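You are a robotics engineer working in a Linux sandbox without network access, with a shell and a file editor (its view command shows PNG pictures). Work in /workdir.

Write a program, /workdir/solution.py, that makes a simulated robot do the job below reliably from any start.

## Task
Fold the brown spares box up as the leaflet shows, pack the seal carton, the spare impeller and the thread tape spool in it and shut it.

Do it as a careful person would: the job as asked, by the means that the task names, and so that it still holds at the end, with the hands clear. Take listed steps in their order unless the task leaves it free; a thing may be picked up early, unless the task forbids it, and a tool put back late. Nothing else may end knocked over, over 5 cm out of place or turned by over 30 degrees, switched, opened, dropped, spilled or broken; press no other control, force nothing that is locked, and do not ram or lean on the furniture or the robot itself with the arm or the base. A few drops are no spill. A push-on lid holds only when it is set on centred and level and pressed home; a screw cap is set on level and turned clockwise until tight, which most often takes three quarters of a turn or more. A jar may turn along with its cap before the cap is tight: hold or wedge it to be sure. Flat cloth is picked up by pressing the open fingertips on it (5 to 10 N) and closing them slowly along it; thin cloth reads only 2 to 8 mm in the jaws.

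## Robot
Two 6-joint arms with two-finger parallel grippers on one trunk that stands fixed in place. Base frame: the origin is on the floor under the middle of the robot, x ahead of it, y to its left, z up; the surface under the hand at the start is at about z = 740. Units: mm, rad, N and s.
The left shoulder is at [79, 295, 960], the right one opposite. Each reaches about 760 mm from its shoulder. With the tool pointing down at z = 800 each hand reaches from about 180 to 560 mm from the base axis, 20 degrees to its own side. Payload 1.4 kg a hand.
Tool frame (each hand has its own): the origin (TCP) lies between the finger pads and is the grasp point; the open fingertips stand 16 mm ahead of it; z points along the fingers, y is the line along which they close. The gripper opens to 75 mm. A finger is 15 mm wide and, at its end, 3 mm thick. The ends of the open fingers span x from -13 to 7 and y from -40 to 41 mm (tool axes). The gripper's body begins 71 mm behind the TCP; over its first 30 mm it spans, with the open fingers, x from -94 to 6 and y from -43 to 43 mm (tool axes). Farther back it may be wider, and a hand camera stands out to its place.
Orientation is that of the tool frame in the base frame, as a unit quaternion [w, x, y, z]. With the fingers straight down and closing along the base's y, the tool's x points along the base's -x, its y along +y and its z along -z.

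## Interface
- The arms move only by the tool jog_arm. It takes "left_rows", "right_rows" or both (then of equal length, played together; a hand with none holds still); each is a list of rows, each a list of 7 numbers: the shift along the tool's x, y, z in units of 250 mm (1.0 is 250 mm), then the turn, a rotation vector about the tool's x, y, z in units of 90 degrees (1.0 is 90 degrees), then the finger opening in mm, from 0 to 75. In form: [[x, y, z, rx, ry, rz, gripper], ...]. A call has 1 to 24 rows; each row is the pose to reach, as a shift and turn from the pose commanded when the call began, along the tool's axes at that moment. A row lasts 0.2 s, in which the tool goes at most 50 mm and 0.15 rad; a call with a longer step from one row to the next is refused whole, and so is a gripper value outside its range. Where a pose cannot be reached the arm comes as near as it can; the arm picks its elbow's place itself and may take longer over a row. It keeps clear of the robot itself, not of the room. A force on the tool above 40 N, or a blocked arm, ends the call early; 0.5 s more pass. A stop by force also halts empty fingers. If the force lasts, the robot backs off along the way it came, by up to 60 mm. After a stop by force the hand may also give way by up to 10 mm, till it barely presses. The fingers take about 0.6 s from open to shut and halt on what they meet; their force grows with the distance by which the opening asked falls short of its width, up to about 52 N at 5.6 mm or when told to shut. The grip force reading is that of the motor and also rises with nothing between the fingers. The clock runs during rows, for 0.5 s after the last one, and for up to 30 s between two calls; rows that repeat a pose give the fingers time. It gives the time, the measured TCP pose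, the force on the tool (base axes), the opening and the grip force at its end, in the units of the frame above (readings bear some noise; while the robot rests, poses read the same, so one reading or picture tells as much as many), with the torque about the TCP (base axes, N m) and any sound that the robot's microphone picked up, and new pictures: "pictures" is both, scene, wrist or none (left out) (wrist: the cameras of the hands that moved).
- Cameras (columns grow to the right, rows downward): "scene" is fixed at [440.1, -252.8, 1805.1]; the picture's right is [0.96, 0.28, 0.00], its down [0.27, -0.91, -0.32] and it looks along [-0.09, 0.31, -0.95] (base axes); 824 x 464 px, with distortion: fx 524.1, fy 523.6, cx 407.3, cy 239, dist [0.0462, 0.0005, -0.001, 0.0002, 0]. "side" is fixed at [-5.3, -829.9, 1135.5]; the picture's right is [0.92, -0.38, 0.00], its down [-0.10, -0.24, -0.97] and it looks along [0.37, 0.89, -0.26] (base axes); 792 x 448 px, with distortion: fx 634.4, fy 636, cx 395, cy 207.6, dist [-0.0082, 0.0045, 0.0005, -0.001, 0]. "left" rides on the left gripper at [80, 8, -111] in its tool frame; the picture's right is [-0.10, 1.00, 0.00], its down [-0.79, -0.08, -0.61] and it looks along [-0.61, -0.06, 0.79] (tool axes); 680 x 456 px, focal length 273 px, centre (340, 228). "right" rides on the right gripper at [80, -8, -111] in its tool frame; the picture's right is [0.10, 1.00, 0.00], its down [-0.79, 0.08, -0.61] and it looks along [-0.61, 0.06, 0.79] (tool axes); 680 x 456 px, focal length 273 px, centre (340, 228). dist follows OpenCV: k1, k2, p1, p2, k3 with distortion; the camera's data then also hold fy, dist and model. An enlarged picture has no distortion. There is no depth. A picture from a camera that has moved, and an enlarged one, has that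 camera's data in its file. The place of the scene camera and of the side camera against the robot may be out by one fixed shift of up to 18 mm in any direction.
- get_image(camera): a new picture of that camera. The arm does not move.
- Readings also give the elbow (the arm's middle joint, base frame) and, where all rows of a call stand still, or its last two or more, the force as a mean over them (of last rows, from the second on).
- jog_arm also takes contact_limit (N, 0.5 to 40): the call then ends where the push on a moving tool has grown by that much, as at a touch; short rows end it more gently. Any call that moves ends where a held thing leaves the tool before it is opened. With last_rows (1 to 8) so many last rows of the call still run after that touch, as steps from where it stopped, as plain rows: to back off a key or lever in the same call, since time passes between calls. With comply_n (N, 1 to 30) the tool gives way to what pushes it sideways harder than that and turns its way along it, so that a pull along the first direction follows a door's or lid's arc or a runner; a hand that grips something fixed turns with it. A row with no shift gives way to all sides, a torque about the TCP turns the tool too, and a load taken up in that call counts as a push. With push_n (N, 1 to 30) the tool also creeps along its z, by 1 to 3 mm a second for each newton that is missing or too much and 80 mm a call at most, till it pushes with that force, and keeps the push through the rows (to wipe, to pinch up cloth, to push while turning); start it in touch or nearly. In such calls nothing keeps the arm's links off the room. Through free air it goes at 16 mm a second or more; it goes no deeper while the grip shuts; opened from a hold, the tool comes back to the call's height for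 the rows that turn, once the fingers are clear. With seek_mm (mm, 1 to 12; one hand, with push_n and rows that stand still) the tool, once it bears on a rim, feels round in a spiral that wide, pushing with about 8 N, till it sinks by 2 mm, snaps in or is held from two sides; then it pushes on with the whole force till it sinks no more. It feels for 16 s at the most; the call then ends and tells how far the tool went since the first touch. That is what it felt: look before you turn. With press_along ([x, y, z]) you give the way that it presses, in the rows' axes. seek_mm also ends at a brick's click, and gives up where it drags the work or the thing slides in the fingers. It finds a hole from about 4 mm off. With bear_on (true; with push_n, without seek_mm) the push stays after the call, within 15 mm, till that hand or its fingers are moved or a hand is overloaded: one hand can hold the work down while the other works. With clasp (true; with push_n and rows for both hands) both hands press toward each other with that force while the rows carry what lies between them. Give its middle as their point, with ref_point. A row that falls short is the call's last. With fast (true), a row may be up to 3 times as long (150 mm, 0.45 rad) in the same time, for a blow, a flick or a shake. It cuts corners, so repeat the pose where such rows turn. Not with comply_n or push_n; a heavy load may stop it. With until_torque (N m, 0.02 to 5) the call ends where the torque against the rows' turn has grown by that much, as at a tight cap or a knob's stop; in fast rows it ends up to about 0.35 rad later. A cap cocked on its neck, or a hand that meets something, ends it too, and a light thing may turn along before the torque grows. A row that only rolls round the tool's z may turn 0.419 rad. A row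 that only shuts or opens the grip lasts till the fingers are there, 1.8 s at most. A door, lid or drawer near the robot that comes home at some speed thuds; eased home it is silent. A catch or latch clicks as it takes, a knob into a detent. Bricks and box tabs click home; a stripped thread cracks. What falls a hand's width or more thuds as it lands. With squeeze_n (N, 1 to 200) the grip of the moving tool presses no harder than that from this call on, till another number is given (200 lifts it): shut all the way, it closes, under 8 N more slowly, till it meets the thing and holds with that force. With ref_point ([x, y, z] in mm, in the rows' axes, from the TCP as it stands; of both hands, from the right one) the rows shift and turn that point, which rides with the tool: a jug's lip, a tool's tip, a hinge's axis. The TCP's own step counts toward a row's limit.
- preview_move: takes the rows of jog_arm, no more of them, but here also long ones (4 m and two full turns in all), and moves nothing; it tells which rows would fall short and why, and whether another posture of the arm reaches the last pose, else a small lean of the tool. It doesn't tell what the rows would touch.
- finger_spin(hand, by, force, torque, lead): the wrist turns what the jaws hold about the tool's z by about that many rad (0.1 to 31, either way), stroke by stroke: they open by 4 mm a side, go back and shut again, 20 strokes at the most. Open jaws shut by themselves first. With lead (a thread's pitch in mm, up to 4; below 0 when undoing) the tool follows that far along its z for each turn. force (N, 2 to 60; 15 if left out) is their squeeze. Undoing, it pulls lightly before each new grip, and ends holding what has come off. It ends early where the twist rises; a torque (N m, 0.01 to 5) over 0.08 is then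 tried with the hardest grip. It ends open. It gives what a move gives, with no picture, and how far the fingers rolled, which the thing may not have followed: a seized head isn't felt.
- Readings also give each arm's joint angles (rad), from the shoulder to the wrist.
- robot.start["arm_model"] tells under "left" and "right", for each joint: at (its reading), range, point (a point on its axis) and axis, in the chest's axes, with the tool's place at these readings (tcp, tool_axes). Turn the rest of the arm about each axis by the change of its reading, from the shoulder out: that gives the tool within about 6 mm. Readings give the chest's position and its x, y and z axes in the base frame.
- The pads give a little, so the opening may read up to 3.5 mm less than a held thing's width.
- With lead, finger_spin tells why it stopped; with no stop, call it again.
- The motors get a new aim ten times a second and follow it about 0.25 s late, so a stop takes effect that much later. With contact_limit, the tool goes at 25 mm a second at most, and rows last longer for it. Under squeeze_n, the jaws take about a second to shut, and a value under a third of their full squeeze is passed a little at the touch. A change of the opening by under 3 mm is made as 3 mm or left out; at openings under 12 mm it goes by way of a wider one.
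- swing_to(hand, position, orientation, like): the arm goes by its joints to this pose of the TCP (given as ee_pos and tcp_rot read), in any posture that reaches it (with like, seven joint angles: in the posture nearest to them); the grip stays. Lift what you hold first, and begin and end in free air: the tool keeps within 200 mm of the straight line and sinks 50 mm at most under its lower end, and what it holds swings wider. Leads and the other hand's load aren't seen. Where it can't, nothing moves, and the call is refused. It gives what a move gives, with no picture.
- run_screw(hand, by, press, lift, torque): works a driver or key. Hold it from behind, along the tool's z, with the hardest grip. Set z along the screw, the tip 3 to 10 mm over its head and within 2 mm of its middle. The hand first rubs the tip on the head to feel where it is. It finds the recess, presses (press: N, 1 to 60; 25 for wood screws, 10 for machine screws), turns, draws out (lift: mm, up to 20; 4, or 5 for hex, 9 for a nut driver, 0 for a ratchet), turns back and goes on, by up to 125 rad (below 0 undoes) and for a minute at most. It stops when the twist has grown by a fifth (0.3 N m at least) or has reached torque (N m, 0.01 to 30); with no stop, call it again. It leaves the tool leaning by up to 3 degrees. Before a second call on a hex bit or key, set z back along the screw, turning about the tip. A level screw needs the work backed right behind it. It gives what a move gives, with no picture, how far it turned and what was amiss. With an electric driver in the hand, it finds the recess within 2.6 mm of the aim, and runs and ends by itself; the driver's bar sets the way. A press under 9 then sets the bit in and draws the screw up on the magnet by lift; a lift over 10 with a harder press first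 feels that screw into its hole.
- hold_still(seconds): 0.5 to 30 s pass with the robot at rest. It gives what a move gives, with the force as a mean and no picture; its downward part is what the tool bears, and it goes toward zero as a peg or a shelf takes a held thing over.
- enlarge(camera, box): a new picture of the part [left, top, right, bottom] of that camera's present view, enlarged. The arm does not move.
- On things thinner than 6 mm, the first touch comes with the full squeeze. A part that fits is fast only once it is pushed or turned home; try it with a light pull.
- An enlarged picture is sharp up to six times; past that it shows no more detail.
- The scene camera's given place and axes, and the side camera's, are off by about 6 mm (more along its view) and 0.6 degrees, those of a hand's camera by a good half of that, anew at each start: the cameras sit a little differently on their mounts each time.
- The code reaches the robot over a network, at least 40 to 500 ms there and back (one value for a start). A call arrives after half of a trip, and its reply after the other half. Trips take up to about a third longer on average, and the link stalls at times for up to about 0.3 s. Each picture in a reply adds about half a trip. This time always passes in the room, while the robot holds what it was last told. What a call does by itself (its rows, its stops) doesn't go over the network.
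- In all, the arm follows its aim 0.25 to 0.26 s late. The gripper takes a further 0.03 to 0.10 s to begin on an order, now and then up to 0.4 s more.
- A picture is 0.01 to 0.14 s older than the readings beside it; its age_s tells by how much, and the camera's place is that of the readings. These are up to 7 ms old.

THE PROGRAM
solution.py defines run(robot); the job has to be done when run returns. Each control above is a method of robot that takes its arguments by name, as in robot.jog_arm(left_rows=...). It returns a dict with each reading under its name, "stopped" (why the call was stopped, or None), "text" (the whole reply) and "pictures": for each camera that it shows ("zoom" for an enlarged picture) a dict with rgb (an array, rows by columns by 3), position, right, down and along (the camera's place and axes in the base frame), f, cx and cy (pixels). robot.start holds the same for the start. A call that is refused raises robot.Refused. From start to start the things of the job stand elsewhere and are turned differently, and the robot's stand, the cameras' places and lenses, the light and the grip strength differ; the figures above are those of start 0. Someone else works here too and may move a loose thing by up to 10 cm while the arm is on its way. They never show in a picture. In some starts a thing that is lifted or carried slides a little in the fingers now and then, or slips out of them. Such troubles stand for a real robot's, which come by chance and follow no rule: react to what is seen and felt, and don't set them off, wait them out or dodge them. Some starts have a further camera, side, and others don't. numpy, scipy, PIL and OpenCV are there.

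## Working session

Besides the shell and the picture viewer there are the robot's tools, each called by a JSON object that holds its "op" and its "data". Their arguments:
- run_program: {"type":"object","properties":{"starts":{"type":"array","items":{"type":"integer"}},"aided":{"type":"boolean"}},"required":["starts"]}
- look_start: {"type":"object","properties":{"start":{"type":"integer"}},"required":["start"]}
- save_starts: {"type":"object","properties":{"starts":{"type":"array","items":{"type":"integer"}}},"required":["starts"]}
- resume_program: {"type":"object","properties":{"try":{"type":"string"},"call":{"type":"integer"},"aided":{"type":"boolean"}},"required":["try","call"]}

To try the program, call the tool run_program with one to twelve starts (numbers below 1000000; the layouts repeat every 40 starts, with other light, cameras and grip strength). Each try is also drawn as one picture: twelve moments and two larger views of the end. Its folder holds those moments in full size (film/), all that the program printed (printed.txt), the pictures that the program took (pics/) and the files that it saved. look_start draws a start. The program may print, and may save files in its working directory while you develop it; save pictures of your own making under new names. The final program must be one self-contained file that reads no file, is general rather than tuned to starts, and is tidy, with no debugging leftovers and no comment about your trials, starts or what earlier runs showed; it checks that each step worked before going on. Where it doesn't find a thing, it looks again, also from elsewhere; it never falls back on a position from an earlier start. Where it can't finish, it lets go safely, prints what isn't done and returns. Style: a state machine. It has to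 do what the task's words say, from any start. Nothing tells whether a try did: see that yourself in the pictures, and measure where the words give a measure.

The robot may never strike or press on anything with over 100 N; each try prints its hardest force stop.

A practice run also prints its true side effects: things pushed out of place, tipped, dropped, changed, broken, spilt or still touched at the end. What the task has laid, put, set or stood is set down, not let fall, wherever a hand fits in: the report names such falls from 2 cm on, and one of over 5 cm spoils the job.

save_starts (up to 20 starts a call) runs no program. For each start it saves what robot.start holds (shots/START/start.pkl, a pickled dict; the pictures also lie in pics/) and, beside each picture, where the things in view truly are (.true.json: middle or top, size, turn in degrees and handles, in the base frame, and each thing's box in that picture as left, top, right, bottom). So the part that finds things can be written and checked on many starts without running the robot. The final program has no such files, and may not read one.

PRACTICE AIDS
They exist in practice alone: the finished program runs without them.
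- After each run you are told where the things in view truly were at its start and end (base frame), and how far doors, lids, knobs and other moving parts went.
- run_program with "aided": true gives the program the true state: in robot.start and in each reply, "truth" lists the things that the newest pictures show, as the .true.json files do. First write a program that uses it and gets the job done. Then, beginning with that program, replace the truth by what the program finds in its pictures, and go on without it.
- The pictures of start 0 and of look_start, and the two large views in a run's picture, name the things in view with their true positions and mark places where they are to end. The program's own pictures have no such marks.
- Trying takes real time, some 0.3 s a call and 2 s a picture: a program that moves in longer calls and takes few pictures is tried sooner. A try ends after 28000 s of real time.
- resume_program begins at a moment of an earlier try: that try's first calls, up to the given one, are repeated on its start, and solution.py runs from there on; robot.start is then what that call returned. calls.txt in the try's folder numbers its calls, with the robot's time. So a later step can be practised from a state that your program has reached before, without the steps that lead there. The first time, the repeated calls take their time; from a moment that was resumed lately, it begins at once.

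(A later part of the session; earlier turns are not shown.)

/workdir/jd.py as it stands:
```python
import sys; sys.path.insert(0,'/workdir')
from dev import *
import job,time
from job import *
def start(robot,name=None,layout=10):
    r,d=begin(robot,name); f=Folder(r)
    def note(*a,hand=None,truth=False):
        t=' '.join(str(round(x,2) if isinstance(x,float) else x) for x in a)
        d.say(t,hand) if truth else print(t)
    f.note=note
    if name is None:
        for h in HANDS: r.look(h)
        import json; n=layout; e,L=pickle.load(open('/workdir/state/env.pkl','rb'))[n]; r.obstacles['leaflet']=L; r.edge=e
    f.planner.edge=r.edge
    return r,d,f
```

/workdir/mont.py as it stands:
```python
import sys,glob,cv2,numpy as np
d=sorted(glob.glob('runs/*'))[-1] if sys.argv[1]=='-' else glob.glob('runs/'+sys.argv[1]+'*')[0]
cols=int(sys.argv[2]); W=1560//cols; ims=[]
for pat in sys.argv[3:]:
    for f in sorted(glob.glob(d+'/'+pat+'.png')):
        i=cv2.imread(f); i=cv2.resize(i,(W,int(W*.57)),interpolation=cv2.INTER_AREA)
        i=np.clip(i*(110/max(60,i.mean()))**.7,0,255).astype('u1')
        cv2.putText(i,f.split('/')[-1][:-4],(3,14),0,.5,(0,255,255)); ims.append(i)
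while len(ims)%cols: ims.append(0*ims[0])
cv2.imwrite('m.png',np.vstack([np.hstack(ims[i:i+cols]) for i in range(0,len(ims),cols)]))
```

{"op": "resume_program", "data": {"try": "050_start10", "call": 300, "aided": true}}

```text
start 10: the program ran to its end; ended at 796 s after 78 calls; force stops 0; side effects: none; picture: runs/053_start10/film.png
truly, at the start (base frame, mm): brown spares box middle [392.0, -16.0, 741.0], turned 45.0 degrees; seal carton middle [253.0, -260.0, 752.0], turned 23.0 degrees; brown spares box inside top [391.0, -15.0, 743.0], turned 45.0 degrees; spare impeller middle [469.0, -253.0, 751.0], turned -74.0 degrees; thread tape spool middle [620.0, -203.0, 749.0], turned -129.0 degrees; brown spares box left back ear middle [246.0, -31.0, 741.0], turned to 0.0 degrees (shut 90.0, open 0.0); brown spares box back wall middle [326.0, 50.0, 741.0], turned to -0.0 degrees (shut 90.0, open 0.0); brown spares box left front ear middle [377.0, -162.0, 741.0], turned to -0.0 degrees (shut 90.0, open 0.0); brown spares box left lid wing middle [188.0, 43.0, 741.0], turned to 0.0 degrees (shut 90.0, open 0.0); brown spares box lid middle [263.0, 113.0, 741.0], turned to -0.0 degrees (shut 90.0, open 0.0); brown spares box left side middle [311.0, -97.0, 741.0], turned to -0.0 degrees (shut 90.0, open 0.0); brown spares box lid flap middle [203.0, 173.0, 741.0], turned to 0.0 degrees (shut 90.0, open 0.0); brown spares box right back ear middle [407.0, 130.0, 741.0], turned to 0.0 degrees (shut 90.0, open 0.0); brown spares box right lid wing middle [333.0, 188.0, 741.0], turned to 0.0 degrees (shut 90.0, open 0.0); brown spares box front wall middle [459.0, -83.0, 741.0], turned to -0.0 degrees (shut 90.0, open 0.0); brown spares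 box wall top middle [481.0, -105.0, 741.0], turned to -0.0 degrees (shut 90.0, open 0.0)
truly, at the end (base frame, mm): brown spares box middle [375.0, 216.0, 742.0], turned -11.0 degrees; seal carton middle [253.0, -260.0, 752.0], turned 23.0 degrees; brown spares box inside top [376.0, 217.0, 743.0], turned -11.0 degrees; spare impeller middle [469.0, -253.0, 751.0], turned -74.0 degrees; thread tape spool middle [620.0, -203.0, 749.0], turned -129.0 degrees; brown spares box back wall middle [393.0, 308.0, 742.0], turned to -0.1 degrees (shut 90.0, open 0.0); brown spares box lid middle [410.0, 396.0, 742.0], turned to 0.0 degrees (shut 90.0, open 0.0); brown spares box right back ear middle [444.0, 268.0, 770.0], turned to 87.0 degrees (shut 90.0, open 0.0); brown spares box left back ear middle [330.0, 290.0, 770.0], turned to 87.1 degrees (shut 90.0, open 0.0); brown spares box inner wall middle [361.0, 142.0, 801.0], turned to 74.4 degrees (shut 90.0, open 0.0); brown spares box right front ear middle [420.0, 142.0, 770.0], turned to 88.0 degrees (shut 90.0, open 0.0); brown spares box wall top middle [356.0, 117.0, 788.0], turned to 34.4 degrees (shut 90.0, open 0.0); brown spares box right lid wing middle [511.0, 379.0, 742.0], turned to 0.3 degrees (shut 90.0, open 0.0); brown spares box left lid wing middle [310.0, 418.0, 742.0], turned to 0.6 degrees (shut 90.0, open 0.0); brown spares box right side middle [461.0, 199.0, 769.0], turned to 88.2 degrees (shut 90.0, open 0.0); brown spares box front wall middle [360.0, 134.0, 763.0], turned to 52.0 degrees (shut 90.0, open 0.0)
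truly, parts that move: brown spares box left back ear turns from 90 (shut) to 0 (open) degrees: 0 at the start, 0 to 87.2 on the way, 87.1 at the end; brown spares box back wall turns from 90 (shut) to 0 (open) degrees: -0 at the start, -0.6 to 5.4 on the way, -0.1 at the end; brown spares box left front ear turns from 90 (shut) to 0 (open) degrees: -0 at the start, -0 to 90 on the way, 89.7 at the end; brown spares box left lid wing turns from 90 (shut) to 0 (open) degrees: 0 at the start, 0 to 0.6 on the way, 0.6 at the end; brown spares box lid turns from 90 (shut) to 0 (open) degrees: -0 at the start, -0 to 0.4 on the way, 0 at the end; brown spares box left side turns from 90 (shut) to 0 (open) degrees: -0 at the start, -0 to 86.7 on the way, 86.3 at the end; brown spares box lid flap turns from 90 (shut) to 0 (open) degrees: 0 at the start, 0 to 0.1 on the way, 0.1 at the end; brown spares box right back ear turns from 90 (shut) to 0 (open) degrees: 0 at the start, 0 to 87.2 on the way, 87 at the end
slide left ('L', 1, 0) [360. 200.] 345.01
 seen {} fit 0.99 {'L': 86.3} [363, 195] -14.0
plan right ('F', -1, -22, -55) ('lid', 150, 180, 0)
 roll [ 15.   38.  -28.    0.    1.5  -1. ] [ 0.1 -7.4 -3. ] {'lid': 0.0, 'F': 8.9, 'T': 10.9, 'I': 33.3} [363, 195] -14.0 [  55.1 -164.5   47.5] F[-0.6 -3.8  0.1] g0.0/39.4
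 roll [ 35.   45.  -25.    0.    2.   -0.5] [ 1.  -2.8  1.5] {'B': 5.4, 'F': 15.8, 'T': 14.4, 'I': 53.6} [363, 195] -14.0 tilt 5 748.0 [  56.  -129.4   81.7] F[-0.8 -5.5  1.8] g0.0/39.3
 roll [ 60.   45.  -20.   30.    2.    0.5] [0.4 0.3 1.8] {'F': 44.6, 'T': 12.1, 'I': 58.3} [363, 195] -14.0 tilt 5 747.0 [  55.4 -102.4   94.6] F[-0.7 -4.   0.9] g30.0/0.1
 roll [ 85.  48. -15.  60.   2.   2.] [-0.2 -1.6 -4.1] {'B': 0.4, 'F': 81.6, 'T': 8.7, 'I': 48.7} [363, 195] -14.0 [ 54.8 -75.5  84.6] F[ 0.4 -3.4  1.2] g59.6/0.1
 roll [ 90.  70. -10.  62.   1.   4.] [-1.6  0.2 -3.4] {'F': 90.4, 'T': 11.5, 'RF': 90.0, 'I': 59.5} [363, 195] -14.0 [ 53.4 -58.1  72.1] F[ 0.  -3.2  2.6] g62.8/0.3
 roll [90. 95. -4. 56.  0.  5.] [ -2.9  -3.8 -10. ] {'T': 12.5, 'I': 93.1} [363, 195] -14.0 [ 52.1 -54.4  51.2] F[ 1.1 -2.6  2.9] g56.0/0.6
 roll [ 90. 115.   0.  49.   0.   4.] [-1.9 -4.7 -6.2] {'I': 105.1} [363, 195] -14.0 [ 53.1 -54.7  42.7] F[ 0.2 -2.4  3.4] g48.8/0.1
 roll [ 90. 135.   0.  40.   0.   3.] [-2.4  0.1 -7. ] {'F': 88.7, 'T': 10.2, 'I': 123.3} [363, 195] -14.0 [ 52.6 -52.7  29.5] F[0.5 0.8 0.4] g39.2/1.8
 roll [ 90. 155.   0.  28.   0.   1.] [-1.6 -0.4 -0.2] {'F': 90.4, 'T': 13.5, 'I': 130.8} [363, 195] -14.0 [ 53.4 -58.4  27.4] F[-0.3  1.2  1.3] g27.2/6.6
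 roll [ 90. 175.   0.  14.   0.   0.] [0.2 1.4 4.1] {'T': 38.9, 'I': 125.3} [364, 196] -14.0 [ 55.2 -63.   27.2] F[-0.7  2.1  2.4] g15.2/12.7
SAVE roll1 call 354
w 14 F 0 {'T': 44.7, 'I': 124.1} [365, 196] -14.0 [ 55.4 -63.1  27. ] F[-1.  -4.   3.5] g13.0/12.2
[]
w 11 F 3 {'LF': 89.9, 'T': 46.8, 'I': 122.8} [367, 197] -14.0 [ 58.  -60.3  28.4] F[-3.9 -6.4  7.2] g12.8/7.2
[]
w 10 F 8 {'T': 49.4, 'R': 87.9} [368, 198] -14.0 [ 59.6 -59.5  27.6] F[-2.3 -1.   9.2] g12.6/5.8
[]
w 10 F 14 {'T': 54.9, 'I': 120.5} [369, 199] -13.0 [ 60.1 -57.1  28.3] F[-3.  -5.  17.9] g11.0/4.9
[]
w 10 F 20 {'T': 62.7, 'I': 114.5} [369, 199] -13.0 [ 60.3 -58.2  28. ] F[-0.9  0.1 23.7] g10.6/2.3
[]
w 10 F 26 {'T': 69.1, 'I': 109.2} [368, 199] -13.0 [ 59.9 -59.   23.5] F[-1.4 -0.3 30.8] g10.4/1.3
[]
open {'RB': 87.0, 'F': 52.0, 'T': 34.4, 'RF': 88.0, 'I': 74.4} [375, 216] -11.0 [ 60.9 -16.5 119.1] F[0.  1.5 0.3] g60.4/0.0
```

```bash
cd /workdir && python mont.py 053 2 'e0*'; tail -12 runs/053_start10/calls.txt
```

```text
367 788.3 s get_image
368 789.7 s jog_arm
369 789.8 s get_image
370 789.9 s get_image
371 791.5 s jog_arm
372 791.6 s get_image
373 791.7 s get_image
374 791.8 s enlarge
375 795.7 s jog_arm
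376 795.8 s get_image
377 795.9 s get_image
378 796.0 s enlarge
```

View /workdir/m.png

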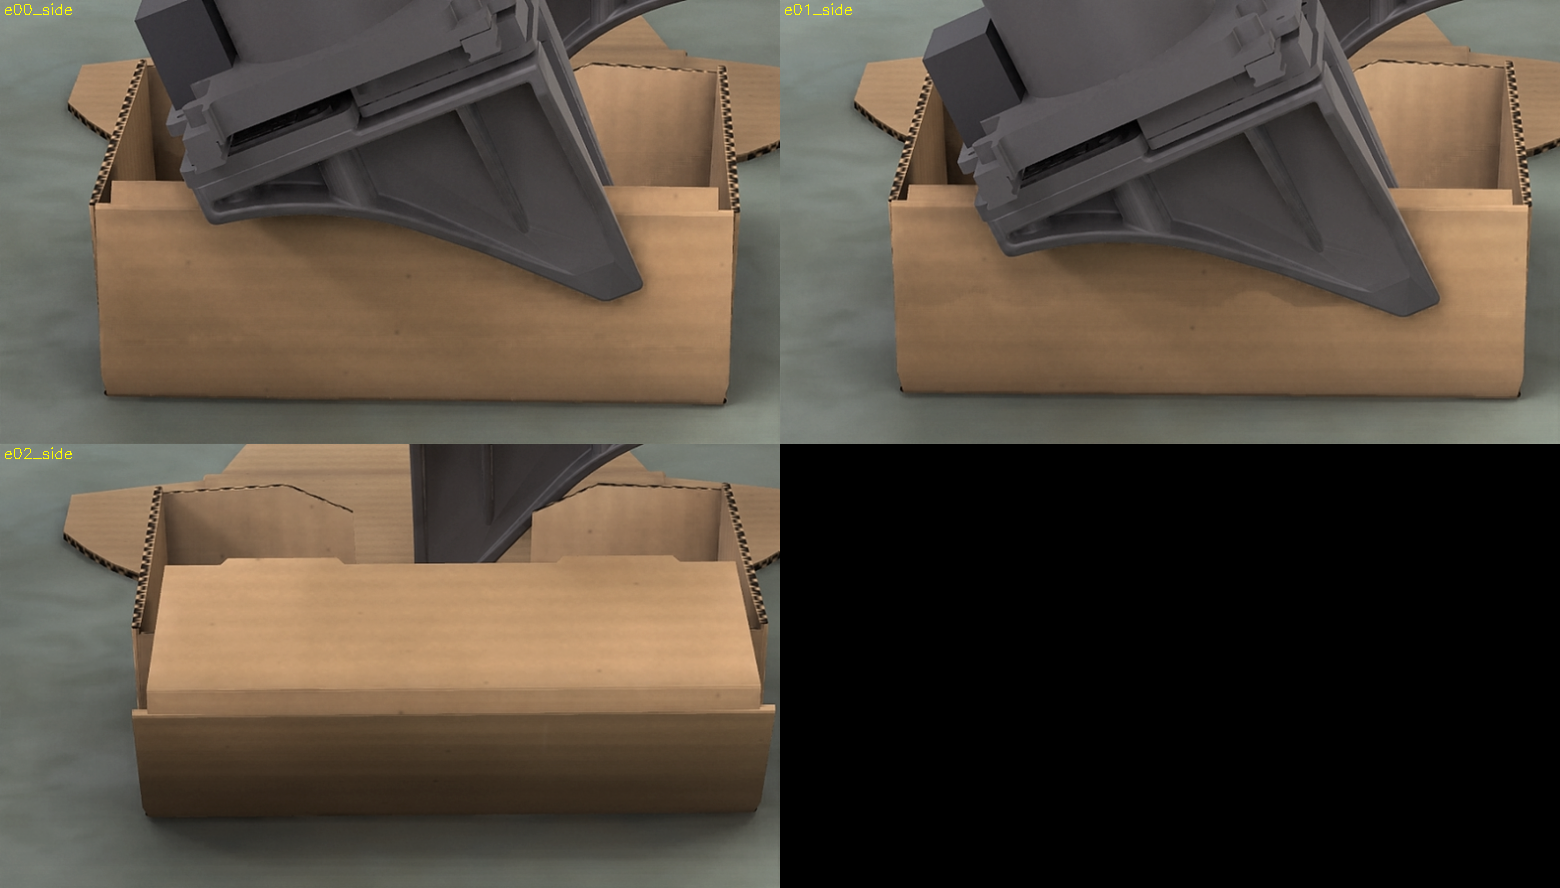

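```bash
cd /workdir && wc -l *.py && cat solution.py
```

```text
    45 boxm.py
    13 cal1.py
    34 cal2.py
    18 cal3.py
   717 core.py
    73 dev.py
    27 dry.py
    13 exp_ears.py
   143 fold.py
    19 fr.py
    21 geo.py
    20 gp.py
    15 jd.py
   611 job.py
    40 kin.py
   109 lib0.py
    47 lib1.py
    45 lib2.py
    10 mont.py
    14 reach.py
    20 rect.py
     5 relook.py
    18 scan.py
    14 scan2.py
    24 scan3.py
     9 solution.py
    13 summ.py
    31 sv.py
    14 t1.py
    17 t2.py
    22 t3.py
    15 t4.py
    13 t5.py
    15 t6.py
    18 t7.py
     9 t8.py
    12 t_ekf.py
    22 tips.py
    11 top.py
    12 top2.py
   103 vis.py
  2451 total
import sys; sys.path.insert(0,'/workdir')
from jd import *
def run(robot):
    r,d,f=start(robot,'ears'); B=r.belief; a=B.angles(); B.expect(1,T=0,I=a['T']+a['I'])
    H,way,hold=f.roll(); d.pic((0,-50,40),110); d.save('roll1')
    for w,F in((14,0),(11,3),(10,8),(10,14),(10,20),(10,26)):
        r.move(H,f.leg(way.pose(-3.5,w,0),force=-F*Z,grip=12,point=way.PALM),dict(rows=2,point=way.PALM)); d.say(f'w {w} F {F}',H); print([l for l in r.reply['text'].split('\n') if not l.startswith(('left','right','chest','time'))])
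    d.pic((0,-50,40),110)
    r.move(H,dict(force=0*Z,point=way.PALM),dict(grip=60,rows=4)); d.say('open',H); d.pic((0,-50,40),110)
```

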